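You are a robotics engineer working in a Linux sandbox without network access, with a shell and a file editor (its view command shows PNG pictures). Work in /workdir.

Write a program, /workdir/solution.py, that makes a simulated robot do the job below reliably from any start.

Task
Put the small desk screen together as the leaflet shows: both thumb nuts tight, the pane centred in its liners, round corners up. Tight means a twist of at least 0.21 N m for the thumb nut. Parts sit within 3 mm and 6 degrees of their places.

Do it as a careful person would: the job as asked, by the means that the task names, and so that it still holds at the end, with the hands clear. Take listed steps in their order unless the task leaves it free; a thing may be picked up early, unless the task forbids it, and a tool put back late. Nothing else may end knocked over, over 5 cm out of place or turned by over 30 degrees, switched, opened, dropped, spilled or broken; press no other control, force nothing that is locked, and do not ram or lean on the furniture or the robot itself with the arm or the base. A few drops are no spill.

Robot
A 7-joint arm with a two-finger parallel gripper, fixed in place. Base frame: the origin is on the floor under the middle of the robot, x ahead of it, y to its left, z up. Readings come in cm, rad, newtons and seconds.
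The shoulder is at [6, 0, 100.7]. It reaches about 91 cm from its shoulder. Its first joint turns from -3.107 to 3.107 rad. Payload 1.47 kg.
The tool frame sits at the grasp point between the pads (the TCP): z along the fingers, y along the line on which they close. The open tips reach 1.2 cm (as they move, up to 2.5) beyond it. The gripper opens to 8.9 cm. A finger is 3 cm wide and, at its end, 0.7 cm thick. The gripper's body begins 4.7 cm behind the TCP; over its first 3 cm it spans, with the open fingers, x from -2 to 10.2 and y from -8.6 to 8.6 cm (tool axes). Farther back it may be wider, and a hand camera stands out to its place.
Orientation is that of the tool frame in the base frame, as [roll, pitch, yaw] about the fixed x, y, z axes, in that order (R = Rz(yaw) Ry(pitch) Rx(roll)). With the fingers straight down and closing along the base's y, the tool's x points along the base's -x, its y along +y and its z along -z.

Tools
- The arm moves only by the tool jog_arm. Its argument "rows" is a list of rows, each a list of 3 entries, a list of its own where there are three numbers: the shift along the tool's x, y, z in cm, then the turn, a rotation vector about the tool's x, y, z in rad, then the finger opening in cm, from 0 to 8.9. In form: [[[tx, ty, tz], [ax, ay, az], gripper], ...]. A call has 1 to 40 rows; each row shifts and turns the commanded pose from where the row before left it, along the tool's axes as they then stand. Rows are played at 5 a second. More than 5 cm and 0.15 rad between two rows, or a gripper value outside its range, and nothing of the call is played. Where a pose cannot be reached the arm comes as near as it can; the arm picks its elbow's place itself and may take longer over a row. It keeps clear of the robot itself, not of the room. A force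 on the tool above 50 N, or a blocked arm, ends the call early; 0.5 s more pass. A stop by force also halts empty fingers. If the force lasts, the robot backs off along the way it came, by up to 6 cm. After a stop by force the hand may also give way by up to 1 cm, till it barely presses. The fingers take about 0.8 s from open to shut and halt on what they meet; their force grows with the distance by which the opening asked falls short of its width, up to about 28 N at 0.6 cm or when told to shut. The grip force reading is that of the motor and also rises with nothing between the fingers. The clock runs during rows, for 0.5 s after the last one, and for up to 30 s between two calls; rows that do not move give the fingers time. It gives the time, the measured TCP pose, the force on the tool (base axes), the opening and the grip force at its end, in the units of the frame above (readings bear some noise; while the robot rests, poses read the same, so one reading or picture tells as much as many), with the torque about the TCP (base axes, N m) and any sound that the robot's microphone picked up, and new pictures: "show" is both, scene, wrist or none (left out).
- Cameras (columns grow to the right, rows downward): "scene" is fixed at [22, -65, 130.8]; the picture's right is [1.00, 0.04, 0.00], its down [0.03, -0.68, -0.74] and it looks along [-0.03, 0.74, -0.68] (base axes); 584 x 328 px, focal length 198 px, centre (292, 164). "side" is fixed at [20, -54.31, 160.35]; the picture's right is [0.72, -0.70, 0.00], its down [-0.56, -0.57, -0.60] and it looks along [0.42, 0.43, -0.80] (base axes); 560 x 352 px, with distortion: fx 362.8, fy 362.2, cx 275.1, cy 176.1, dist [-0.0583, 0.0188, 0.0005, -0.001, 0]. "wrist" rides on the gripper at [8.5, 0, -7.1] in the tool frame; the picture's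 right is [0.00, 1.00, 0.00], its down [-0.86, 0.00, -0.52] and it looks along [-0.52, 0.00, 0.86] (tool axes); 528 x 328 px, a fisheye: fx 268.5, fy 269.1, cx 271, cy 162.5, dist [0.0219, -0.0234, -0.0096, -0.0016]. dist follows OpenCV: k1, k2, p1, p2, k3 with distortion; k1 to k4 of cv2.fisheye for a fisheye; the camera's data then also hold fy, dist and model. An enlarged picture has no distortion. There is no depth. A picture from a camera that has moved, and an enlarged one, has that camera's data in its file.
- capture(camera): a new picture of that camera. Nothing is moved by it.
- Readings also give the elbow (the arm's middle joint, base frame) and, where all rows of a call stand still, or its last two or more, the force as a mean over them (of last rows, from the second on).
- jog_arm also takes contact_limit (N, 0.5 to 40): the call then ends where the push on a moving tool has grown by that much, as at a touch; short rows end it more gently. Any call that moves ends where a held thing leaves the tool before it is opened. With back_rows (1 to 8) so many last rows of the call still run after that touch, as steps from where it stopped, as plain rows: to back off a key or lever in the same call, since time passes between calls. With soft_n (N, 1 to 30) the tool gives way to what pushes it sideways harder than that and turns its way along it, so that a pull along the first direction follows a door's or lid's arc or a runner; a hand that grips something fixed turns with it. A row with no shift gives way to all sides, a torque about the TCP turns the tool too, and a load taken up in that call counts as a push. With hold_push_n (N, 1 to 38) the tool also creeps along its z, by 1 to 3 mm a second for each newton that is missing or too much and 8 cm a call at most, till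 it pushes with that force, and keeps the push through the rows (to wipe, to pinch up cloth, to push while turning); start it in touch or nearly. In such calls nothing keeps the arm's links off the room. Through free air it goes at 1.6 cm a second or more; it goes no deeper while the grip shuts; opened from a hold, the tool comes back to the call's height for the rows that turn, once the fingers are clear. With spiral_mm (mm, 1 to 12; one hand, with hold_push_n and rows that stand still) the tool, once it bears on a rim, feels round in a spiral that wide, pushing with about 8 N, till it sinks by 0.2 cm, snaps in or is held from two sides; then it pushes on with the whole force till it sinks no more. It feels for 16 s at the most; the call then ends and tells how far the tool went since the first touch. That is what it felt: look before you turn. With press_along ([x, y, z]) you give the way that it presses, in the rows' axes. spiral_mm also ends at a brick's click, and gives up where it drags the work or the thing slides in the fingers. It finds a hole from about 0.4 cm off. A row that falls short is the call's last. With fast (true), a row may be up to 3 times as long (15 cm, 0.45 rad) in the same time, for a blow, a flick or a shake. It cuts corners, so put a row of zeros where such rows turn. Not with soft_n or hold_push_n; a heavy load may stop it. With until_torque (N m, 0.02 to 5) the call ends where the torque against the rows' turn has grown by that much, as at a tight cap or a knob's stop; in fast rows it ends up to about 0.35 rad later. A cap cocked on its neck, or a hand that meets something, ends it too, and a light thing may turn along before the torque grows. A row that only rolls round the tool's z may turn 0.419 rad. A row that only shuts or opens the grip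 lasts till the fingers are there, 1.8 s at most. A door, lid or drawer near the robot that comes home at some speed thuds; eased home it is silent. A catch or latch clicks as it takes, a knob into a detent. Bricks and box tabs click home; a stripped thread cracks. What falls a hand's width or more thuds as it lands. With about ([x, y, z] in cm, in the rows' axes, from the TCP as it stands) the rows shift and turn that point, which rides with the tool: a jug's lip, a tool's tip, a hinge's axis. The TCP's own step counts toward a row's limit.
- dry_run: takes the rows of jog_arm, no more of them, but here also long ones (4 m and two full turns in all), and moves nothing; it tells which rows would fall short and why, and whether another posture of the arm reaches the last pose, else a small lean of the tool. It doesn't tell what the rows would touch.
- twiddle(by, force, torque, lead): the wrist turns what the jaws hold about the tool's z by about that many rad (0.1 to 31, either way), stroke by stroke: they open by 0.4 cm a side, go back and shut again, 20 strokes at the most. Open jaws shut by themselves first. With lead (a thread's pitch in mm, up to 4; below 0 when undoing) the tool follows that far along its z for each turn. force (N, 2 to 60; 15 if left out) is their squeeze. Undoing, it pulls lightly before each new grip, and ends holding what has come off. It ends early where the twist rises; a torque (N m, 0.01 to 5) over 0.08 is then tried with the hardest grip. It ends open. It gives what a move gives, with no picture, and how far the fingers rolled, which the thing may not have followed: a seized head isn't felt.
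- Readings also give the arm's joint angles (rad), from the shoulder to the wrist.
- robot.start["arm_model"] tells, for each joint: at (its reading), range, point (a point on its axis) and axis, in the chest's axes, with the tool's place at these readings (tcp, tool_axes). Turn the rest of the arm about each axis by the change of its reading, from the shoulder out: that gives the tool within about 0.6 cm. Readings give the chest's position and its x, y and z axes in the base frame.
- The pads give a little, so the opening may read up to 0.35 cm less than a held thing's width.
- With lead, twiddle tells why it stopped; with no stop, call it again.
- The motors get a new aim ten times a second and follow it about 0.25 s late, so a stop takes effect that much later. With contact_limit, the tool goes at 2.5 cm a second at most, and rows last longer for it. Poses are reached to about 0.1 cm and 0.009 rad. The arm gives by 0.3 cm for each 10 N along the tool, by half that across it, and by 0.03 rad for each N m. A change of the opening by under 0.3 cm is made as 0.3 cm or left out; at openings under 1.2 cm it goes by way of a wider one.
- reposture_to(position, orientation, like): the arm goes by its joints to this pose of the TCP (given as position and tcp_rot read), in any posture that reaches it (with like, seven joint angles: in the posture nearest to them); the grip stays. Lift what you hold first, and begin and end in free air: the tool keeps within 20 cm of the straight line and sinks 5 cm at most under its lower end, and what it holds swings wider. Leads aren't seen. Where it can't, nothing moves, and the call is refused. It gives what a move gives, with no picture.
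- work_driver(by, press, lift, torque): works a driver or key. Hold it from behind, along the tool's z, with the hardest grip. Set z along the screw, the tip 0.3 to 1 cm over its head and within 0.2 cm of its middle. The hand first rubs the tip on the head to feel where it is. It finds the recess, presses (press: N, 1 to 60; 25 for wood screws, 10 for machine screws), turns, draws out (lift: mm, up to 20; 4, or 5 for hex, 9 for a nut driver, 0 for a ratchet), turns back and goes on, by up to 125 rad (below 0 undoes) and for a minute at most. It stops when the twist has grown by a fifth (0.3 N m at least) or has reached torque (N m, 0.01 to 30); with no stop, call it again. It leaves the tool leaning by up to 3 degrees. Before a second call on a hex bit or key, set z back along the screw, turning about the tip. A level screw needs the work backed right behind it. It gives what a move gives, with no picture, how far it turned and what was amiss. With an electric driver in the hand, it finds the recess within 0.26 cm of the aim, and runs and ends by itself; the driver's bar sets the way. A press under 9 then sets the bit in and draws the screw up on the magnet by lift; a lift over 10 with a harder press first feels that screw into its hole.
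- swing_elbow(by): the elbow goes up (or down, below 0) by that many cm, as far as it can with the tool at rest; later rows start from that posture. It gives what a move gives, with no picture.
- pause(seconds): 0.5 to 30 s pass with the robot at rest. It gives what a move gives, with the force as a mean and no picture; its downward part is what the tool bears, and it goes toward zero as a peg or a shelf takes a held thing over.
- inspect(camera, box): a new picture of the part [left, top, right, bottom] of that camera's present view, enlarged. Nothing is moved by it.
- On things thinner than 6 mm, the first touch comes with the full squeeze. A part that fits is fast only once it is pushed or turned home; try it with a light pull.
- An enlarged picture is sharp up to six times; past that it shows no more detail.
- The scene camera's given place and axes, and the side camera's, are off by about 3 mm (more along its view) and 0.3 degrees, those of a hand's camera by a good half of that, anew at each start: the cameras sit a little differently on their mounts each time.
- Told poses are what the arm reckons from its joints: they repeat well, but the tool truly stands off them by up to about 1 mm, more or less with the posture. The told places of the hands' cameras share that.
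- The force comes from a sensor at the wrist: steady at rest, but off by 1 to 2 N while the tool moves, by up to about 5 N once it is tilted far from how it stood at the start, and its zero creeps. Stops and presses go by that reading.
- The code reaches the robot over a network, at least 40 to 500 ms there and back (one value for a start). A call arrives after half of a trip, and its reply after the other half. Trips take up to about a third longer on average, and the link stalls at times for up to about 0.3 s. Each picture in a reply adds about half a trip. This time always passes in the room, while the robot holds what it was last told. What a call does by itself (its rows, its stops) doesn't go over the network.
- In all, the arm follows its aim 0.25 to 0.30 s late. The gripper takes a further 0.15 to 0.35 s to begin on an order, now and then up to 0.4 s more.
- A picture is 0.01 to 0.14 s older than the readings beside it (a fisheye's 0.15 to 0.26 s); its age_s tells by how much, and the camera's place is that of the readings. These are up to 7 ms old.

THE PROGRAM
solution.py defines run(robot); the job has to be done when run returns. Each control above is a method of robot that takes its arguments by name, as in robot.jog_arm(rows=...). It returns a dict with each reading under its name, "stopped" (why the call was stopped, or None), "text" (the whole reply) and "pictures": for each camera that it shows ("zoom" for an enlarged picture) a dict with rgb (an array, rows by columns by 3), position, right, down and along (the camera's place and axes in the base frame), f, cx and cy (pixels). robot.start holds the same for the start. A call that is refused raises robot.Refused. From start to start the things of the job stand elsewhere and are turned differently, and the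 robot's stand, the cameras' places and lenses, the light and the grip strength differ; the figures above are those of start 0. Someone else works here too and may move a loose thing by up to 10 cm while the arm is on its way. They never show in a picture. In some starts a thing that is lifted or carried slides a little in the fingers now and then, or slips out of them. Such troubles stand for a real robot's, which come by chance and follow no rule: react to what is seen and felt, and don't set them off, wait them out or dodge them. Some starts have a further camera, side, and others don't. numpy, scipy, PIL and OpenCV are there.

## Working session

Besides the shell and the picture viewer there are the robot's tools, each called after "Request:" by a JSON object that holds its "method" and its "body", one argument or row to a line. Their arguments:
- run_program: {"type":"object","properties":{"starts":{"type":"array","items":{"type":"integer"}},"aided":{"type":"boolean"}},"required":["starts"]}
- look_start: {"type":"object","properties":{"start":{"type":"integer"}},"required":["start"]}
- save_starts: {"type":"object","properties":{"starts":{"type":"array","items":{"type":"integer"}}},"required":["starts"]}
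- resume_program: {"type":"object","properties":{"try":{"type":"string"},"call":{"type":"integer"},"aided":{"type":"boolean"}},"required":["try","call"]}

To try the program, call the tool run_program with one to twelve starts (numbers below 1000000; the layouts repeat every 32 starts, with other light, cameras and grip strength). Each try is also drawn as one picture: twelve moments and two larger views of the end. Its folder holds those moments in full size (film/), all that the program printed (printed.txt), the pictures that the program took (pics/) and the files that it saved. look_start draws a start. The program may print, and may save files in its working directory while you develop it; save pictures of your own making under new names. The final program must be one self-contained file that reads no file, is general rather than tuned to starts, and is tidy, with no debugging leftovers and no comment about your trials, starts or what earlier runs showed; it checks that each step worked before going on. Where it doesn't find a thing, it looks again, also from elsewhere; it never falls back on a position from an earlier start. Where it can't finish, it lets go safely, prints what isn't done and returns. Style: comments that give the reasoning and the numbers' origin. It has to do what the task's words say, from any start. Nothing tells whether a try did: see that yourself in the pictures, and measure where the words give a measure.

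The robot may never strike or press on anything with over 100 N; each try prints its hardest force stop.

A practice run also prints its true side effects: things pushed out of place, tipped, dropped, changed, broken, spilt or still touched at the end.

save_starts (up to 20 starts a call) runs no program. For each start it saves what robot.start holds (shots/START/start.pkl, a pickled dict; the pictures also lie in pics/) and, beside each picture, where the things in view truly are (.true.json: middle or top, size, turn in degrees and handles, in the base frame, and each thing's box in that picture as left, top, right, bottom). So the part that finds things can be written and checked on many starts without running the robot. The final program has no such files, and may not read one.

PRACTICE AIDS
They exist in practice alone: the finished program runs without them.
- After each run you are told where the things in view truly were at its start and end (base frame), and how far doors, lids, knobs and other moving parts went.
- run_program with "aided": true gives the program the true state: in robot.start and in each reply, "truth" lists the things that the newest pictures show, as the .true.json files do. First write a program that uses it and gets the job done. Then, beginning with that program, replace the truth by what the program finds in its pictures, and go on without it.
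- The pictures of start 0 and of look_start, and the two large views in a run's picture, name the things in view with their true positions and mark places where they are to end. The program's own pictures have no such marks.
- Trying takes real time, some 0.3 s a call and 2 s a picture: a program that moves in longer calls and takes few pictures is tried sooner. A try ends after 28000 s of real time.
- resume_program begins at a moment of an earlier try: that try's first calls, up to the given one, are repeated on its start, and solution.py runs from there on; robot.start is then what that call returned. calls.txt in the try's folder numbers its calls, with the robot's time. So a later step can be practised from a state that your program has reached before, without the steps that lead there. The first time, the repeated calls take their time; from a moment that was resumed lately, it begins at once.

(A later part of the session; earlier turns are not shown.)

```bash
cd /workdir && sed -n 270,405p src/e_job.py
```

```text
            place = places.pop(0)
            # Anew each time: a touch on a rim can turn the part between the pads.
            self.check_hold()
            goal = arm.leaning(place @ self.hold, place[:3, 3], entry + gap + 0.25)
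            arm.move(arm.within_reach(raised(goal, max(arm.aim[2, 3] - goal[2, 3], entry + gap)), 0.3))
            arm.settle(raised(goal, entry + gap), inv(self.hold)[:3, 3])
            left = self.sink(goal, entry)
            if 0.4 < left < within:
                # The hand also gets lower while the part only gives way between the pads.
                self.check_hold()
                left = (arm.tool @ inv(self.hold))[2, 3] - place[2, 3]
            log('  HOP', (inv(home) @ place)[:2, 3], 'left', left)  # DEV
            if left < within:
                return place
            if left < deepest - 0.25:
                # It got past one rim and has met the next: the search goes on from here.
                places, deepest = [place @ pose(hop) for hop in HOPS], left
            arm.rise(max(gap, entry + gap - left), guard=20)
        raise Trouble("the %s does not go in" % self.scene.load.shape.name)

    def sink(self, goal, entry):
        """Feels the tool down to `goal` for as long as it gains, and returns the height that is left."""
        arm = self.arm
        # 4 N finds a rim gently. Farther in there is friction to overcome, most of all on the rubber.
        firm = 12 if self.scene.load.shape in (LINER, PANE) else 6
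        before, left = np.inf, arm.tool[2, 3] - goal[2, 3]
        while left > 0.2 and before - left > 0.12:
            arm.feel(left + 0.5, 4 if left > entry - 0.8 else firm)
            before, left = left, arm.tool[2, 3] - goal[2, 3]
            log('TOUCH left', left, arm.force)  # DEV
        return left


def fit_near(shape, T, pictures, pivot, span=0.6, turn=0.03):
    """The fit of a thing that should stand within `span` cm and `turn` rad of T."""
    fit = locate(shape, [T], pictures, grid(np.eye(3), (span, span, min(span, 0.31)), 0.15), 0.15,
                 (span, span, 0.3, 0.004, 0.004, turn), pivot=pivot)
    for picture in pictures: show('at_' + shape.name, picture, (shape, fit))  # DEV
    log('   vs expected', ps(inv(T) @ fit.pose))  # DEV
    return fit


def measure(shape, T, pictures, pivot, **spread):
    """Its pose. From so near, even a bevel counts as a missed edge, so a low share has to do."""
    fit = fit_near(shape, T, pictures, pivot, **spread)
    if fit.share < 0.45:
        raise Trouble("the %s is not where it was" % shape.name)
    return fit.pose


class Placed(Thing):
    """A part that was put in: its pose is its home, `hold` the grasp that put it there."""

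    def __init__(self, shape, home, hold):
        super().__init__(shape, home)
        self.hold, self.mends = hold, 0
        self.height = 0.0  # how far it still has to go down


class Job:
    """The leaflet's steps. Each has a `put` that brings the part in, and a `check` that tells
    whether it sits right, and mends what it can if it doesn't."""

    def __init__(self, robot):
        self.robot = robot
        self.arm = Arm(robot)
        self.scene = Scene(self.arm)
        self.hand = Hand(self.arm, self.scene)

    def release(self, home, rise=0):
        self.scene.placed = Placed(self.scene.load.shape, home, self.hand.hold)
        self.hand.let_go(rise)

    def look_at_placed(self, height, blockers=()):
        """A picture of the placed part from `height` above the pose in which the hand left it."""
        arm, placed = self.arm, self.scene.placed
        arm.opening = WIDTH[placed.shape] + 1
        tool = placed.pose @ placed.hold
        if norm((tool - arm.aim)[:2, 3]) < 1.5:
            arm.rise(tool[2, 3] + height - arm.aim[2, 3])
        else:
            self.scene.travel(arm.within_reach(raised(tool, height), 0.4))
        return self.scene.picture(placed.shape.frame(placed.pose, 1.5), blockers)

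    def fit_placed(self, blocker):
        """Looks at the placed part beside `blocker`, and notes its place and its height over its home."""
        placed = self.scene.placed
        shape, home = placed.shape, placed.pose
        picture = self.look_at_placed(3.5, [blocker])
        span, turn = (0.61, 0.001) if shape is NUT else (0.46, 0.05)
        fit = locate(shape, [raised(home, h) for h in np.arange(-0.15, 1.6, 0.15)], [picture],
                     grid(LEVEL, (span, span), 0.15), 0.15, (0.3, 0.3, 1, 0.02, 0.02, turn))
        show('placed', picture, (shape, fit))  # DEV
        log('   PLACED off', ps(inv(home) @ fit.pose))  # DEV
        self.require(fit.share > 0.6)
        placed.height = max(0.0, fit.pose[2, 3] - home[2, 3])
        return fit.pose

    def require(self, in_place):
        """A placed part that isn't in its place counts as a loose one again, to be looked for."""
        if not in_place:
            shape, self.scene.placed = self.scene.placed.shape, None
            raise Trouble("the %s is not in its place" % shape.name)

    def take_again(self, T, opening):
        """Takes the placed part, which stands at T, as it was held before."""
        arm, placed = self.arm, self.scene.placed
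        placed.mends += 1
        arm.grip(opening)
        tool = arm.leaning(T @ placed.hold, T[:3, 3], 1)
        if norm((tool - arm.aim)[:2, 3]) > 2:
            self.scene.travel(arm.within_reach(raised(tool, 6), 0.4))
        self.hand.take(placed.shape, T, inv(T) @ tool, WIDTH[placed.shape])

    # ---- 1: a clamp over each stud, between the ribs

    def put_clamp(self, seat):
        arm, scene, hand = self.arm, self.scene, self.hand
        # By the block under the slot, with the camera over the hole; leaning only if the reach needs it.
        grasps = [(abs(t), grasp((0, 5.7, 0.9 + 1.2 * abs(t)), -QUARTER, WIDTH[CLAMP], t))
                  for t in np.arange(-0.2, 0.5, 0.02)]
        hand.fetch(CLAMP, [g for g in grasps if arm.reaches(scene.plate @ seat @ g[1], 3.7)], 6)
        place = scene.plate @ seat
        hover = raised(place @ hand.hold, STUD_TOP + SLIDE[CLAMP] + 0.8)
        pictures = hand.two_views(hover, 3.5, carry(place, box(-4, 4, -3, 9, 0, 3)))
        scene.plate = measure(PLATE, scene.plate, pictures, carry(seat, 2 * UP))
        # With 1 cm of the stud in its hole, it slides the rest of the way by itself.
        self.release(hand.lower(scene.plate @ seat, STUD_TOP, 1.2))

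    def check_clamp(self, seat):
        """The ribs leave the clamp 0.15 cm a side. With one edge on a rib it is rolled by 0.08 rad."""
        arm, home = self.arm, self.scene.placed.pose
        picture = self.look_at_placed(6.5)
        shifts = grid(picture.sight_axes(home), (0.31, 0.31, 0.5), 0.15)
        fits = {roll: locate(CLAMP, [home @ pose(UP * 1.7 * abs(roll), (0, roll, 0))], [picture], shifts, 0.15,
                             (0.3, 0.3, 0.3, 0.01, 0.01, 0.03)) for roll in (0, -0.08, 0.08)}
```

```bash
cd /workdir && cat dev/debug.py dev/drop.py build.sh sm.sh lg.sh dev/pp.py dev/mont.py; ls runs | tail -30
```

```text
# ---- development hooks
import pickle,sys
np.set_printoptions(precision=2,suppress=True,linewidth=220)
PICS=[];VERBOSE=globals().get("VERBOSE",True)
def ps(T): return f"{T[:3,3].round(2).tolist()} yaw {np.degrees(heading(T)):.1f} lean {np.degrees(lean(T)):.1f}"
def log(*a): print(*[round(float(x),2) if isinstance(x,float) else x for x in a],flush=True)
class Spy:
    def __init__(s,r):
        s.r=r;s.start=r.start;s.Refused=r.Refused;s.n=0
        if 'arm_model' not in r.start or 'wrist' not in r.start.get('pictures',{}):
            s.start=dict(r.start);s.start.update(r.pause(seconds=.5));s.start['pictures']=r.capture(camera='wrist')['pictures']
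            s.start['arm_model']={'at': [1.13481, -0.281, -0.54751, 2.07258, -0.15062, 1.31476, -2.49826], 'range': [[-3.05433, 3.05433], [-2.02458, 2.05949], [-3.05433, 3.05433], [-0.05236, 3.15905], [-3.05433, 3.05433], [-1.65806, 3.10669], [-3.05433, 3.05433]], 'point': [[6.0, 0.0, 0.0], [6.0, 0.0, 0.0], [2.57, -7.37, 28.15], [6.87, -4.62, 29.39], [35.62, 15.5, 28.09], [35.62, 15.5, 28.09], [41.69, 20.04, 18.38]], 'axis': [[0.0, 0.0, 1.0], [-0.9065, 0.4223, 0.0], [-0.1171, -0.2514, 0.9608], [-0.5627, 0.8139, 0.1444], [0.7738, 0.5801, -0.2545], [-0.6, 0.8, -0.0008], [-0.0006, -0.0014, -1.0]], 'slides': [False, False, False, False, False, False, False], 'tcp': [41.69, 20.02, 3.4], 'tool_axes': [[-1.0, -0.0003, 0.0006], [-0.0003, 1.0, -0.0014], [-0.0006, -0.0014, -1.0]]}
    def __getattr__(s,name):
        f=getattr(s.r,name)
        def call(**k):
            s.n+=1;o=f(**k)
            if o.get('t',0)>globals().get('TMAX',1500): raise RuntimeError('dev time limit')
            if VERBOSE and "position" in o and name not in('capture','inspect'):
                extra=[x for x in o['text'].split('\n') if not x.startswith(('t:','position','tcp_rot','wrist_','width','grip_f','joint','elbow','chest'))]
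                opt={a:b for a,b in k.items() if a not in('rows','like','position','orientation')}
                if name!='jog_arm' or opt or extra and 'mean force' not in extra[0] or VERBOSE>1: print(f"  #{s.n} {name[:4]} n={len(k.get('rows',[]))} {opt or ''} t={o['t']} p={o['position']} F={o['wrist_force']} T={o['wrist_torque']} w={o['width']} g={o['grip_force']} q3,7={o['joint angles'][0]:.1f},{o['joint angles'][2]:.1f},{o['joint angles'][6]:.1f}",extra or '',flush=True)
            return o
        return call
def overlay(pic,items,text=''):
    im=pic.tone.clip(0,255).astype(np.uint8).copy()
    for k,(shape,T) in enumerate(items):
        for u in pic.edges(shape,T)[1]: cv2.circle(im,(int(u[0]*16),int(u[1]*16)),12,[(255,0,0),(0,200,0),(0,80,255)][k%3],-1,cv2.LINE_AA,4)
    cv2.putText(im,text,(3,im.shape[0]-6),0,.5,(255,0,255),2)
    return im
NAMES={}
def show(tag,pic,*fits):
    n=len(PICS)
    PICS.append(dict(tag=tag,data=pic.data,tool=getattr(pic,'tool',None),width=getattr(pic,'width',None),camera=pic.pose,fits=[(s.name,f.pose,f.share,f.count) for s,f in fits],blockers=[(s.name,T) for s,T in pic.blockers]))
    cv2.imwrite(f'o{n:03d}_{tag}.jpg',overlay(pic,[(s,f.pose) for s,f in fits],f'{n} {tag} '+' '.join(f'{f.share:.2f}' for s,f in fits))[:,:,::-1])
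    for s,f in fits: log(f'FIT {n} {tag} {s.name} {ps(f.pose)} share {f.share:.2f} n {f.count}')
_run=run
def run(robot):
    sys.stdout=open('log.txt','w')
    try: _run(Spy(robot))
    except Exception:
        import traceback;traceback.print_exc(file=sys.stdout)
    finally: pickle.dump(PICS,open('pics.pkl','wb'))
def dev_stage(job,steps):
    n=globals().get('STAGE',0);sc=job.scene
    if n:
        sc.mounted=[m for s in steps[:n] for m in s[4]]
        fb=sc.find_big;asm=sc.assembly()
        sc.find_big=lambda sh,first=(): fb([asm if s is PLATE else s for s in sh],first)
    if 'dev_extra' in globals(): steps=dev_extra(job,steps[n:]) or steps[n:]
    else: steps=steps[n:]
    return steps
TMAX=1000
TABLE={(42, 20, 104): ('liner', 1), (44, 1, 107): ('liner', 2), (43, -16, 105): ('liner', 3), (46, 27, 102): ('liner', 4), (39, 19, 109): ('liner', 5), (44, 14, 99): ('liner', 6), (48, -22, 100): ('nut', 1), (41, 17, 101): ('nut', 2), (44, -13, 105): ('nut', 3), (40, -30, 99): ('clamp', 1), (46, 10, 103): ('clamp', 2), (28, 40, 100): ('clamp', 3)}

def dev_extra(job,steps):
    p=np.array(job.robot.start['position']); kind,seed=TABLE[min(TABLE,key=lambda k:norm(p-k))]
    rng=np.random.default_rng(seed); arm,scene,hand=job.arm,job.scene,job.hand; count=[0]
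    def drop(*a,**k):
        count[0]+=1; log('FETCHED',count[0],'t',arm.reply['t'])
        shape=scene.load.shape
        if count[0]>3:
            hand.set_down(hand.source); raise RuntimeError('done')
        while True:
            f=rng.uniform(0.1,0.9); spot=(1-f)*scene.tray[:3,3]+f*scene.plate[:3,3]+np.r_[rng.uniform(-8,0),0,0]
            tool=grasp(spot+6*UP,arm.bearing(pose(spot))+rng.uniform(-1,1),3,0)
            amount={'liner':0.7,'nut':1.1,'clamp':0.9}[kind]
            tool=tool@pose(turn=[(0,amount,0),(amount,0,0),(-amount,0,0)][rng.integers(3)])
            low=min(lowest(*part) for part in scene.hand(tool,6)[:3]); tool=raised(tool,DESK+3.5-low)
            if arm.reaches(tool,8) and scene.room(tool,6)>0.3 and scene.in_front(tool): break
        scene.travel(tool); arm.grip(6); log('DROPPED at',ps(tool@inv(hand.hold)))
        raise Trouble('forced drop')
    hand.two_views=drop
    return [steps[{'clamp':0,'nut':2,'liner':4}[kind]]]
#!/bin/sh
# build.sh dev [extra.py] | stage N [extra.py] | final
cd /workdir
cat src/a_geom.py src/b_vision.py src/c_arm.py src/d_scene.py src/e_job.py > lib.py
case $1 in
 dev) cat lib.py $2 dev/debug.py > solution.py;;
 stage) (cat lib.py; echo "STAGE=$2"; cat $3 dev/debug.py) > solution.py;;
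 final) grep -v '# DEV$' lib.py > solution.py;;
esac
python3 -m py_compile solution.py && wc -l solution.py
#!/bin/sh
# sm.sh NNN: summary of a batch
for d in /workdir/runs/$1_*; do printf "== ${d##*/} g$(grep -h -o ' g=[0-9.]*' $d/log.txt | cut -d= -f2 | sort -n | tail -1) tw$(grep -c twid $d/log.txt): "; grep -h 'Trouble:\|Stopped\|Error\|together\|PANE off\|HOP\|turn up' $d/log.txt | grep -v 'raise ' | sed 's/: stopped in row.*//; s/ yaw.*//' | cut -c1-110 | awk '/HOP/{printf "%.1f ", $NF; next} {printf "[%s] ", $0}' | tr -s ' '; echo; done
#!/bin/sh
sed 's/the force on the tool changed by as much.*got/contact/; s/q3,7=/q/; s/; the commanded pose is now the measured one//' /workdir/runs/$1/log.txt | cut -c1-${2:-200} | grep -v '^ *File\|~~~\|\^^^'
import pickle,sys
sys.path.insert(0,'/workdir')
from lib import *
SH={s.name:s for s in globals().values() if isinstance(s,Shape)}
np.set_printoptions(precision=2,suppress=True,linewidth=200)
def ps(T): return f"{T[:3,3].round(2).tolist()} yaw {np.degrees(heading(T)):.1f} lean {np.degrees(lean(T)):.1f}"
def camera(p):
    d=p['data']; return p['camera'] if 'camera' in p else pose(d['position'],rotvec(np.array([d['right'],d['down'],d['along']]).T))@p.get('error',np.eye(4))
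def load(run):
    out=[]
    for p in pickle.load(open(f'/workdir/runs/{run}/pics.pkl','rb')):
        P=Picture(p['data'],camera(p),[(SH[n] if n in SH else fingers(round(p['width'],1)),T) for n,T in p['blockers']]);P.tool=p['tool'];P.rec=p;P.tag=p['tag'];out.append(P)
    return out
import sys,glob,cv2,numpy as np
# mont.py out size RUN:n RUN:n ...
out,size=sys.argv[1],int(sys.argv[2]); ims=[]
for a in sys.argv[3:]:
    r,ns=a.split(':')
    for n in ns.split(','):
        im=cv2.imread(glob.glob(f'/workdir/runs/{r}/o{int(n):03d}_*.jpg')[0]); h,w=im.shape[:2]; c=np.zeros((size,size,3),np.uint8)
        k=size/max(h,w); im=cv2.resize(im,None,fx=k,fy=k,interpolation=cv2.INTER_AREA); c[:im.shape[0],:im.shape[1]]=im[:size,:size]; ims.append(c)
cols=min(len(ims),max(1,1600//size))
while len(ims)%cols: ims.append(np.zeros_like(ims[0]))
cv2.imwrite(out,np.vstack([np.hstack(ims[i:i+cols]) for i in range(0,len(ims),cols)]))
023_start15
023_start21
024_start15
024_start35
024_start40
024_start41
024_start44
024_start46
024_start49
024_start50
024_start52
024_start53
024_start54
024_start57
025_start15
025_start49
025_start52
025_start53
026_start0
026_start1
026_start11
026_start12
026_start13
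026_start17
026_start2
026_start4
026_start5
026_start6
026_start7
026_start9
```

```bash
cd /workdir && ./lg.sh 026_start7 170 | grep -v '^  #' | sed -n 1,70p; ls runs/026_start7 | head -5
```

```text
CAL [-0.1, -0.2, 0.35] yaw 0.0 lean 0.1 0.98
FIT 0 foot plate foot plate [59.36, -8.85, 75.1] yaw 89.6 lean 0.0 share 0.91 n 516
FIT 1 foot plate foot plate [59.25, -8.91, 75.14] yaw 89.5 lean 0.1 share 0.95 n 584
FIT 2 tray tray [60.11, 26.15, 74.67] yaw 88.6 lean 0.1 share 0.86 n 200
FIT 3 tray tray [59.74, 25.94, 74.14] yaw 88.9 lean 0.0 share 0.97 n 176
FIT 4 pane pane [64.97, -9.8, 76.14] yaw 92.9 lean 0.1 share 0.37 n 252
FIT 5 pane pane [57.51, -36.57, 76.12] yaw 5.4 lean 0.1 share 0.89 n 280
FIT 6 pane pane [57.61, -36.69, 76.17] yaw 5.3 lean 0.2 share 0.98 n 250
FIT 7 clamp clamp [60.25, 22.91, 75.4] yaw -96.4 lean 0.1 share 0.89 n 632
FIT 7 clamp clamp [60.46, 31.32, 75.43] yaw -85.5 lean 0.0 share 0.88 n 708
FIT 8 thumb nut thumb nut [53.37, 18.33, 75.33] yaw -1.8 lean 0.0 share 0.92 n 187
FIT 8 thumb nut thumb nut [53.48, 23.56, 75.29] yaw 0.0 lean 0.0 share 0.91 n 177
FIT 9 liner liner [53.72, 34.14, 75.22] yaw 101.3 lean 0.0 share 0.84 n 380
FIT 9 liner liner [53.59, 29.09, 75.22] yaw 68.7 lean 0.1 share 0.81 n 159
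FIT 10 liner liner [53.64, 34.0, 75.29] yaw 100.8 lean 0.1 share 0.99 n 214
FETCHED 1 t 46.0
   carry at 6
DROPPED at [57.75, 3.56, 79.21] yaw -88.2 lean 40.1
Trouble: forced drop.
t: 54.6 | position: [57.79, -0.01, 83.4] | tcp_rot: [-2.442, 0.002, 0.028] | wrist_force: [0.0, -0.5, -0.3] | mean force: [0.18, -0.06, -0.76] | wrist_torque: [0.07, 0.04
FIT 11 foot plate foot plate [59.25, -8.88, 75.19] yaw 89.6 lean 0.1 share 0.95 n 685
FIT 12 tray tray [60.02, 26.42, 74.18] yaw 89.2 lean 0.1 share 0.98 n 178
FIT 13 clamp clamp [60.35, 31.31, 75.38] yaw -85.4 lean 0.0 share 0.92 n 672
FIT 13 clamp clamp [60.17, 22.92, 75.36] yaw -96.2 lean 0.0 share 0.86 n 614
FIT 14 thumb nut thumb nut [53.32, 18.35, 75.33] yaw -2.3 lean 0.0 share 0.95 n 187
FIT 14 thumb nut thumb nut [53.43, 23.55, 75.3] yaw 0.0 lean 0.0 share 0.90 n 177
FIT 15 liner liner [53.5, 29.09, 75.11] yaw 69.1 lean 0.1 share 0.83 n 167
FIT 15 liner liner [53.84, 19.07, 75.33] yaw 132.4 lean 0.0 share 0.54 n 349
FIT 16 examine liner [57.83, 1.49, 76.04] yaw 95.0 lean 2.2 share 0.85 n 551
FIT 17 examine liner [57.83, 1.49, 76.04] yaw 95.0 lean 2.2 share 0.85 n 551
FIT 18 liner liner [58.05, 1.49, 76.24] yaw 99.8 lean 0.2 share 0.39 n 219
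Trouble: the liner is not where it was seen.
t: 91.9 | position: [57.76, 1.52, 85.51] | tcp_rot: [-3.14, -0.003, 0.087] | wrist_force: [0.2, -0.2, 0.3] | wrist_torque: [0.03, 0.03, 0.0] | width: 3.43 | grip_force: 0
FIT 19 foot plate foot plate [59.27, -8.92, 75.18] yaw 89.5 lean 0.2 share 0.95 n 683
FIT 20 tray tray [60.15, 26.05, 74.56] yaw 88.8 lean 0.0 share 0.98 n 174
FIT 21 clamp clamp [60.38, 31.31, 75.37] yaw -85.4 lean 0.0 share 0.90 n 681
FIT 21 clamp clamp [60.19, 22.92, 75.33] yaw -96.2 lean 0.0 share 0.89 n 598
FIT 22 thumb nut thumb nut [53.35, 18.34, 75.27] yaw 1.1 lean 0.0 share 0.92 n 187
FIT 22 thumb nut thumb nut [53.46, 23.55, 75.29] yaw 0.0 lean 0.0 share 0.90 n 177
FIT 23 liner liner [53.52, 29.09, 75.08] yaw 69.0 lean 0.0 share 0.82 n 174
FIT 23 liner liner [54.02, 19.08, 75.47] yaw 122.9 lean 0.1 share 0.56 n 342
FIT 24 examine liner [57.82, 1.75, 75.51] yaw 94.8 lean 3.0 share 0.85 n 536
FIT 25 examine liner [57.82, 1.75, 75.51] yaw 94.8 lean 3.0 share 0.85 n 536
FIT 26 liner liner [58.0, 0.7, 75.85] yaw 101.3 lean 0.2 share 0.42 n 193
Trouble: the liner is not where it was seen.
t: 125.3 | position: [57.83, 1.71, 84.99] | tcp_rot: [3.141, -0.003, 0.087] | wrist_force: [0.2, 0.0, 0.1] | wrist_torque: [-0.01, 0.03, -0.01] | width: 3.41 | grip_force
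FIT 27 foot plate foot plate [59.22, -8.88, 75.17] yaw 89.5 lean 0.2 share 0.95 n 685
FIT 28 tray tray [60.17, 26.07, 74.58] yaw 88.8 lean 0.1 share 0.98 n 177
FIT 29 clamp clamp [60.19, 22.93, 75.34] yaw -96.2 lean 0.0 share 0.90 n 588
FIT 29 clamp clamp [60.37, 31.33, 75.4] yaw -85.4 lean 0.0 share 0.90 n 682
FIT 30 thumb nut thumb nut [53.36, 18.36, 75.34] yaw 0.7 lean 0.0 share 0.91 n 187
FIT 30 thumb nut thumb nut [53.44, 23.57, 75.27] yaw 0.0 lean 0.0 share 0.90 n 178
FIT 31 liner liner [53.51, 29.1, 75.11] yaw 68.8 lean 0.1 share 0.83 n 175
FIT 31 liner liner [53.99, 19.07, 75.43] yaw 124.5 lean 0.0 share 0.53 n 338
FIT 32 examine liner [57.82, 1.75, 75.47] yaw 94.8 lean 2.6 share 0.82 n 533
FIT 33 examine liner [57.82, 1.75, 75.47] yaw 94.8 lean 2.6 share 0.82 n 533
FIT 34 liner liner [57.79, 1.46, 75.82] yaw 102.2 lean 0.2 share 0.43 n 244
Trouble: the liner is not where it was seen.
t: 161.2 | position: [57.84, 1.73, 85.01] | tcp_rot: [3.138, -0.002, 0.085] | wrist_force: [0.3, 0.2, 0.3] | wrist_torque: [-0.03, 0.05, -0.02] | width: 3.37 | grip_force
FIT 35 foot plate foot plate [59.23, -8.93, 75.17] yaw 89.5 lean 0.3 share 0.95 n 687
FIT 36 tray tray [60.14, 26.09, 74.55] yaw 88.9 lean 0.0 share 0.98 n 177
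FIT 37 clamp clamp [60.42, 31.31, 75.38] yaw -85.5 lean 0.0 share 0.90 n 678
FIT 37 clamp clamp [60.21, 22.91, 75.35] yaw -96.3 lean 0.0 share 0.88 n 596
FIT 38 thumb nut thumb nut [53.37, 18.35, 75.31] yaw -3.0 lean 0.0 share 0.96 n 187
FIT 38 thumb nut thumb nut [53.48, 23.56, 75.3] yaw 0.0 lean 0.0 share 0.90 n 177
FIT 39 liner liner [53.55, 29.09, 75.12] yaw 68.9 lean 0.1 share 0.85 n 172
FIT 39 liner liner [53.97, 19.05, 75.41] yaw 122.4 lean 0.0 share 0.56 n 342
FIT 40 examine liner [57.83, 1.68, 75.46] yaw 95.1 lean 1.7 share 0.81 n 533
FIT 41 examine liner [57.83, 1.68, 75.46] yaw 95.1 lean 1.7 share 0.81 n 533
FIT 42 liner liner [57.79, 0.65, 75.62] yaw 102.1 lean 0.0 share 0.36 n 193
calls.txt
film
film.png
log.txt
o000_foot plate.jpg
```

```bash
cd /workdir && ./lg.sh 026_start11 170 | grep -v '^  #' | sed -n 12,60p; echo; ./lg.sh 026_start1 170 | grep -v '^  #' | sed -n 12,60p
```

```text
FIT 8 thumb nut thumb nut [54.41, 17.47, 75.24] yaw 0.0 lean 0.0 share 0.90 n 177
FIT 9 liner liner [54.44, 28.02, 75.25] yaw 101.9 lean 0.0 share 0.84 n 317
FIT 9 liner liner [54.41, 23.0, 75.2] yaw 70.0 lean 0.1 share 0.82 n 170
FIT 10 thumb nut thumb nut [54.47, 12.22, 75.37] yaw 4.7 lean 0.1 share 0.97 n 186
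FETCHED 1 t 48.8
   carry at 2
DROPPED at [56.98, 12.9, 82.75] yaw 141.0 lean 63.0
Trouble: forced drop.
t: 55.9 | position: [55.06, 14.58, 84.1] | tcp_rot: [2.04, 0.003, 0.888] | wrist_force: [-0.2, 0.5, 0.4] | mean force: [-0.13, 0.5, 0.31] | wrist_torque: [0.0, 0.04, -0.0
FIT 11 foot plate foot plate [62.15, -12.4, 75.18] yaw -74.1 lean 0.1 share 0.97 n 673
FIT 12 tray tray [61.06, 19.85, 74.53] yaw 89.9 lean 0.1 share 0.96 n 171
FIT 13 clamp clamp [61.21, 25.36, 75.34] yaw -84.3 lean 0.0 share 0.92 n 688
FIT 13 clamp clamp [61.2, 16.95, 75.27] yaw -95.0 lean 0.0 share 0.92 n 581
FIT 14 thumb nut thumb nut [56.99, 12.69, 75.19] yaw 1.2 lean 0.0 share 0.94 n 179
FIT 14 thumb nut thumb nut [54.43, 17.46, 75.23] yaw 0.0 lean 0.0 share 0.92 n 178
FIT 15 liner liner [54.45, 28.01, 75.24] yaw 102.0 lean 0.0 share 0.84 n 311
FIT 15 liner liner [54.42, 22.98, 75.2] yaw 70.0 lean 0.0 share 0.83 n 175
FIT 16 thumb nut thumb nut [57.03, 12.65, 75.36] yaw 1.2 lean 0.1 share 0.97 n 185
FETCHED 2 t 86.9
   carry at 2
DROPPED at [56.12, 16.71, 82.72] yaw 103.2 lean 63.0
Trouble: forced drop.
t: 93.0 | position: [56.75, 14.18, 84.04] | tcp_rot: [-2.037, 0.002, 0.23] | wrist_force: [0.1, 0.4, -0.6] | mean force: [0.08, 0.38, -0.71] | wrist_torque: [0.04, 0.02, 
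FIT 17 foot plate foot plate [62.14, -12.38, 75.17] yaw -74.1 lean 0.1 share 0.97 n 673
FIT 18 tray tray [60.91, 20.3, 74.11] yaw 89.8 lean 0.1 share 0.98 n 170
FIT 19 clamp clamp [61.21, 25.36, 75.35] yaw -84.3 lean 0.0 share 0.92 n 682
FIT 19 clamp clamp [61.2, 16.95, 75.27] yaw -95.0 lean 0.1 share 0.91 n 618
FIT 20 thumb nut thumb nut [54.43, 17.46, 75.26] yaw 0.0 lean 0.0 share 0.93 n 177
FIT 20 thumb nut thumb nut [58.79, 15.33, 75.43] yaw -0.0 lean 0.0 share 0.71 n 177
FIT 21 liner liner [54.45, 28.01, 75.22] yaw 102.0 lean 0.0 share 0.83 n 307
FIT 21 liner liner [54.43, 22.98, 75.22] yaw 70.1 lean 0.0 share 0.83 n 165
FIT 22 thumb nut thumb nut [54.47, 17.44, 75.36] yaw 0.0 lean 0.1 share 0.96 n 185
FETCHED 3 t 126.3
   carry at 2
DROPPED at [60.31, 15.03, 82.76] yaw 59.3 lean 63.0
Trouble: forced drop.
t: 132.8 | position: [59.16, 12.81, 84.06] | tcp_rot: [-2.042, -0.002, -0.536] | wrist_force: [-0.3, 0.6, -1.1] | mean force: [-0.35, 0.62, -1.2] | wrist_torque: [0.08, -
FIT 23 foot plate foot plate [62.15, -12.42, 75.22] yaw -74.2 lean 0.1 share 0.99 n 673
FIT 24 tray tray [61.22, 19.87, 74.07] yaw 89.9 lean 0.1 share 0.96 n 172
FIT 25 clamp clamp [61.22, 25.33, 75.35] yaw -84.4 lean 0.0 share 0.93 n 680
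FIT 25 clamp clamp [61.19, 16.92, 75.31] yaw -95.0 lean 0.0 share 0.90 n 571
FIT 26 thumb nut thumb nut [63.23, 16.3, 75.98] yaw -0.1 lean 0.0 share 0.74 n 175
FIT 26 thumb nut thumb nut [58.46, 15.02, 75.49] yaw -0.0 lean 0.0 share 0.71 n 177
FIT 27 liner liner [54.42, 22.97, 75.2] yaw 69.8 lean 0.0 share 0.84 n 179
FIT 27 liner liner [54.46, 27.99, 75.28] yaw 101.9 lean 0.0 share 0.84 n 292
FIT 28 thumb nut thumb nut [58.99, 15.18, 75.91] yaw -0.0 lean 0.1 share 0.43 n 185
Trouble: the thumb nut is not where it was seen.
t: 163.6 | position: [58.48, 15.0, 81.82] | tcp_rot: [3.14, -0.002, 0.526] | wrist_force: [-0.1, -0.2, 0.0] | wrist_torque: [0.04, -0.02, 0.02] | width: 4.0 | grip_force:
FIT 29 foot plate foot plate [62.11, -12.4, 75.15] yaw -74.1 lean 0.2 share 0.98 n 673

FIT 8 thumb nut thumb nut [57.81, 17.63, 75.35] yaw -0.0 lean 0.0 share 0.90 n 177
FIT 9 liner liner [57.65, 23.17, 75.0] yaw 70.8 lean 0.1 share 0.83 n 173
FIT 9 liner liner [57.6, 28.21, 75.07] yaw 103.5 lean 0.1 share 0.83 n 368
FIT 10 clamp clamp [63.73, 16.27, 74.96] yaw -90.2 lean 0.0 share 0.10 n 574
Trouble: the clamp is not where it was seen.
t: 44.8 | position: [70.27, 16.78, 84.7] | tcp_rot: [3.142, -0.001, 3.067] | wrist_force: [-0.1, 0.1, 0.3] | wrist_torque: [-0.02, -0.03, 0.01] | width: 4.49 | grip_force
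FIT 11 foot plate foot plate [69.4, -16.54, 74.99] yaw 77.1 lean 0.3 share 0.91 n 679
FIT 12 tray tray [64.3, 20.2, 74.85] yaw 90.8 lean 0.1 share 0.97 n 176
FIT 13 clamp clamp [64.46, 25.58, 75.39] yaw -83.5 lean 0.0 share 0.89 n 692
FIT 13 clamp clamp [63.59, 13.85, 75.44] yaw -117.0 lean 0.1 share 0.84 n 782
FIT 14 thumb nut thumb nut [57.87, 12.37, 75.32] yaw 0.4 lean 0.0 share 0.93 n 187
FIT 14 thumb nut thumb nut [57.8, 17.59, 75.33] yaw -0.0 lean 0.0 share 0.89 n 177
FIT 15 liner liner [57.6, 28.19, 75.02] yaw 103.5 lean 0.1 share 0.83 n 369
FIT 15 liner liner [57.63, 23.14, 74.94] yaw 70.6 lean 0.1 share 0.82 n 176
FIT 16 clamp clamp [64.6, 25.63, 75.36] yaw -83.3 lean 0.2 share 0.82 n 427
FETCHED 1 t 81.5
   carry at 9.5
DROPPED at [67.89, 1.73, 80.65] yaw 123.8 lean 51.6
Trouble: forced drop.
t: 96.9 | position: [61.67, 0.7, 82.77] | tcp_rot: [2.239, -0.002, 0.592] | wrist_force: [3.0, -0.6, -1.1] | mean force: [2.89, -0.53, -1.57] | wrist_torque: [-0.06, 0.2,
FIT 17 foot plate foot plate [69.44, -16.53, 75.13] yaw 77.0 lean 0.3 share 0.92 n 680
FIT 18 tray tray [64.26, 19.88, 74.09] yaw 90.8 lean 0.0 share 0.95 n 176
FIT 19 clamp clamp [63.6, 13.87, 75.44] yaw -117.0 lean 0.1 share 0.85 n 778
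FIT 19 clamp clamp [73.9, 8.47, 75.27] yaw 62.1 lean 0.1 share 0.71 n 806
FIT 20 thumb nut thumb nut [57.9, 12.41, 75.4] yaw -8.5 lean 0.0 share 0.92 n 186
FIT 20 thumb nut thumb nut [57.83, 17.61, 75.38] yaw -0.0 lean 0.0 share 0.90 n 177
FIT 21 liner liner [57.64, 28.19, 75.11] yaw 103.6 lean 0.1 share 0.85 n 364
FIT 21 liner liner [57.67, 23.15, 75.04] yaw 70.7 lean 0.1 share 0.81 n 175
FIT 22 clamp clamp [63.68, 13.85, 75.31] yaw -117.2 lean 0.1 share 0.86 n 419
FETCHED 2 t 131.6
   carry at 9.5
Trouble: a move was stopped: stopped in row 15: contact.
t: 145.7 | position: [64.16, -4.98, 84.79] | tcp_rot: [2.243, -0.003, -0.536] | wrist_force: [0.8, -2.3, -0.4] | wrist_torque: [0.09, 0.21, -0.21] | width: 3.33 | grip_fo
   carry at 2
FIT 23 tray tray [64.15, 20.28, 74.49] yaw 90.6 lean 0.0 share 0.95 n 100
   carry at 2
FIT 24 clamp clamp [52.72, 25.33, 75.33] yaw -62.7 lean 0.0 share 0.40 n 654
FIT 25 thumb nut thumb nut [57.86, 28.35, 75.32] yaw 5.0 lean 0.0 share 0.56 n 186
FIT 25 thumb nut thumb nut [52.46, 28.23, 75.31] yaw 2.0 lean 0.0 share 0.50 n 124
FIT 26 liner liner [57.67, 28.18, 75.12] yaw 103.4 lean 0.1 share 0.83 n 379
FIT 26 liner liner [74.11, 16.91, 75.32] yaw 105.0 lean 0.0 share 0.35 n 216
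   carry at 2
FIT 27 foot plate foot plate [69.45, -16.55, 75.07] yaw 77.1 lean 0.5 share 0.93 n 678
FIT 28 tray tray [64.17, 20.34, 74.5] yaw 90.8 lean 0.0 share 0.97 n 176
FIT 29 clamp clamp [64.04, 24.8, 75.49] yaw -117.1 lean 0.1 share 0.94 n 471
FIT 29 clamp clamp [74.45, 19.56, 75.34] yaw 63.5 lean 0.1 share 0.73 n 527
FIT 30 thumb nut thumb nut [57.82, 17.6, 75.35] yaw -0.0 lean 0.0 share 0.91 n 177
FIT 30 thumb nut thumb nut [57.88, 12.37, 75.34] yaw -0.6 lean 0.0 share 0.90 n 187
FIT 31 liner liner [57.63, 28.19, 75.08] yaw 103.5 lean 0.1 share 0.82 n 374
```

```bash
cd /workdir && python3 dev/mont.py a.png 400 026_start7:16,17,18,26 026_start11:20,26,28 026_start1:19,29 && ./lg.sh 026_start1 170 | grep -v '^  #' | sed -n 60,100p
```

```text
FIT 31 liner liner [57.63, 28.19, 75.08] yaw 103.5 lean 0.1 share 0.82 n 374
FIT 31 liner liner [57.68, 23.13, 75.06] yaw 70.8 lean 0.1 share 0.81 n 165
FIT 32 clamp clamp [74.5, 19.55, 75.53] yaw 63.2 lean 0.2 share 0.55 n 427
Trouble: the clamp is not where it was seen.
t: 202.6 | position: [69.36, 22.1, 84.62] | tcp_rot: [3.14, -0.002, -0.462] | wrist_force: [0.2, 0.4, 0.5] | wrist_torque: [-0.06, 0.03, 0.01] | width: 4.49 | grip_force:
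FIT 33 foot plate foot plate [69.46, -16.65, 75.2] yaw 76.9 lean 0.4 share 0.93 n 680
FIT 34 tray tray [64.14, 20.33, 74.5] yaw 90.8 lean 0.1 share 0.96 n 176
FIT 35 clamp clamp [64.08, 24.79, 75.52] yaw -117.1 lean 0.1 share 0.95 n 462
FIT 35 clamp clamp [74.46, 19.51, 75.38] yaw 63.1 lean 0.1 share 0.73 n 522
FIT 36 thumb nut thumb nut [57.88, 17.6, 75.44] yaw -0.0 lean 0.0 share 0.89 n 177
FIT 36 thumb nut thumb nut [57.95, 12.41, 75.47] yaw 8.9 lean 0.0 share 0.89 n 186
FIT 37 liner liner [57.7, 28.16, 75.16] yaw 103.5 lean 0.1 share 0.82 n 373
FIT 37 liner liner [57.74, 23.12, 75.13] yaw 70.7 lean 0.1 share 0.80 n 162
FIT 38 clamp clamp [74.45, 19.54, 75.51] yaw 63.1 lean 0.1 share 0.58 n 425
Trouble: the clamp is not where it was seen.
t: 223.5 | position: [69.36, 22.13, 84.77] | tcp_rot: [3.138, -0.003, -0.464] | wrist_force: [-0.3, 0.0, 0.3] | wrist_torque: [0.01, -0.04, 0.03] | width: 4.52 | grip_for
FIT 39 foot plate foot plate [69.44, -16.62, 75.18] yaw 76.8 lean 0.4 share 0.93 n 680
FIT 40 tray tray [64.3, 19.89, 74.12] yaw 90.7 lean 0.1 share 0.97 n 177
FIT 41 clamp clamp [64.01, 24.83, 75.5] yaw -117.1 lean 0.1 share 0.95 n 463
FIT 41 clamp clamp [74.43, 19.61, 75.38] yaw 63.6 lean 0.1 share 0.72 n 524
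FIT 42 thumb nut thumb nut [57.88, 12.43, 75.4] yaw 1.2 lean 0.0 share 0.93 n 187
FIT 42 thumb nut thumb nut [57.81, 17.63, 75.4] yaw -0.0 lean 0.0 share 0.90 n 178
FIT 43 liner liner [57.65, 23.17, 75.05] yaw 70.8 lean 0.1 share 0.83 n 178
FIT 43 liner liner [57.63, 28.2, 75.14] yaw 103.6 lean 0.1 share 0.83 n 360
FIT 44 clamp clamp [74.46, 19.56, 75.51] yaw 63.0 lean 0.1 share 0.60 n 424
Trouble: the clamp is not where it was seen.
t: 244.6 | position: [69.31, 22.13, 84.75] | tcp_rot: [3.142, -0.005, -0.459] | wrist_force: [0.1, 0.1, 0.1] | wrist_torque: [0.0, 0.02, 0.01] | width: 4.52 | grip_force:
FIT 45 foot plate foot plate [69.44, -16.58, 75.17] yaw 76.9 lean 0.4 share 0.93 n 680
FIT 46 tray tray [64.31, 20.26, 74.85] yaw 90.9 lean 0.1 share 0.96 n 175
FIT 47 clamp clamp [64.05, 24.81, 75.5] yaw -117.1 lean 0.1 share 0.95 n 456
FIT 47 clamp clamp [74.47, 19.61, 75.37] yaw 63.9 lean 0.1 share 0.72 n 513
FIT 48 thumb nut thumb nut [57.93, 12.4, 75.42] yaw 1.7 lean 0.0 share 0.92 n 186
FIT 48 thumb nut thumb nut [57.86, 17.6, 75.41] yaw -0.0 lean 0.0 share 0.89 n 177
FIT 49 liner liner [57.66, 28.17, 75.13] yaw 103.6 lean 0.1 share 0.83 n 371
FIT 49 liner liner [57.7, 23.14, 75.07] yaw 70.8 lean 0.1 share 0.83 n 170
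FIT 50 clamp clamp [74.45, 19.57, 75.44] yaw 63.6 lean 0.2 share 0.60 n 426
Trouble: the clamp is not where it was seen.
t: 264.1 | position: [69.31, 22.09, 84.65] | tcp_rot: [3.142, 0.002, -0.454] | wrist_force: [-0.2, 0.2, 0.4] | wrist_torque: [-0.02, -0.03, 0.01] | width: 4.52 | grip_for
FIT 51 foot plate foot plate [69.42, -16.65, 75.1] yaw 76.9 lean 0.5 share 0.93 n 674
FIT 52 tray tray [64.29, 19.87, 74.11] yaw 90.7 lean 0.0 share 0.97 n 177
FIT 53 clamp clamp [64.06, 24.81, 75.53] yaw -117.1 lean 0.1 share 0.94 n 469
```

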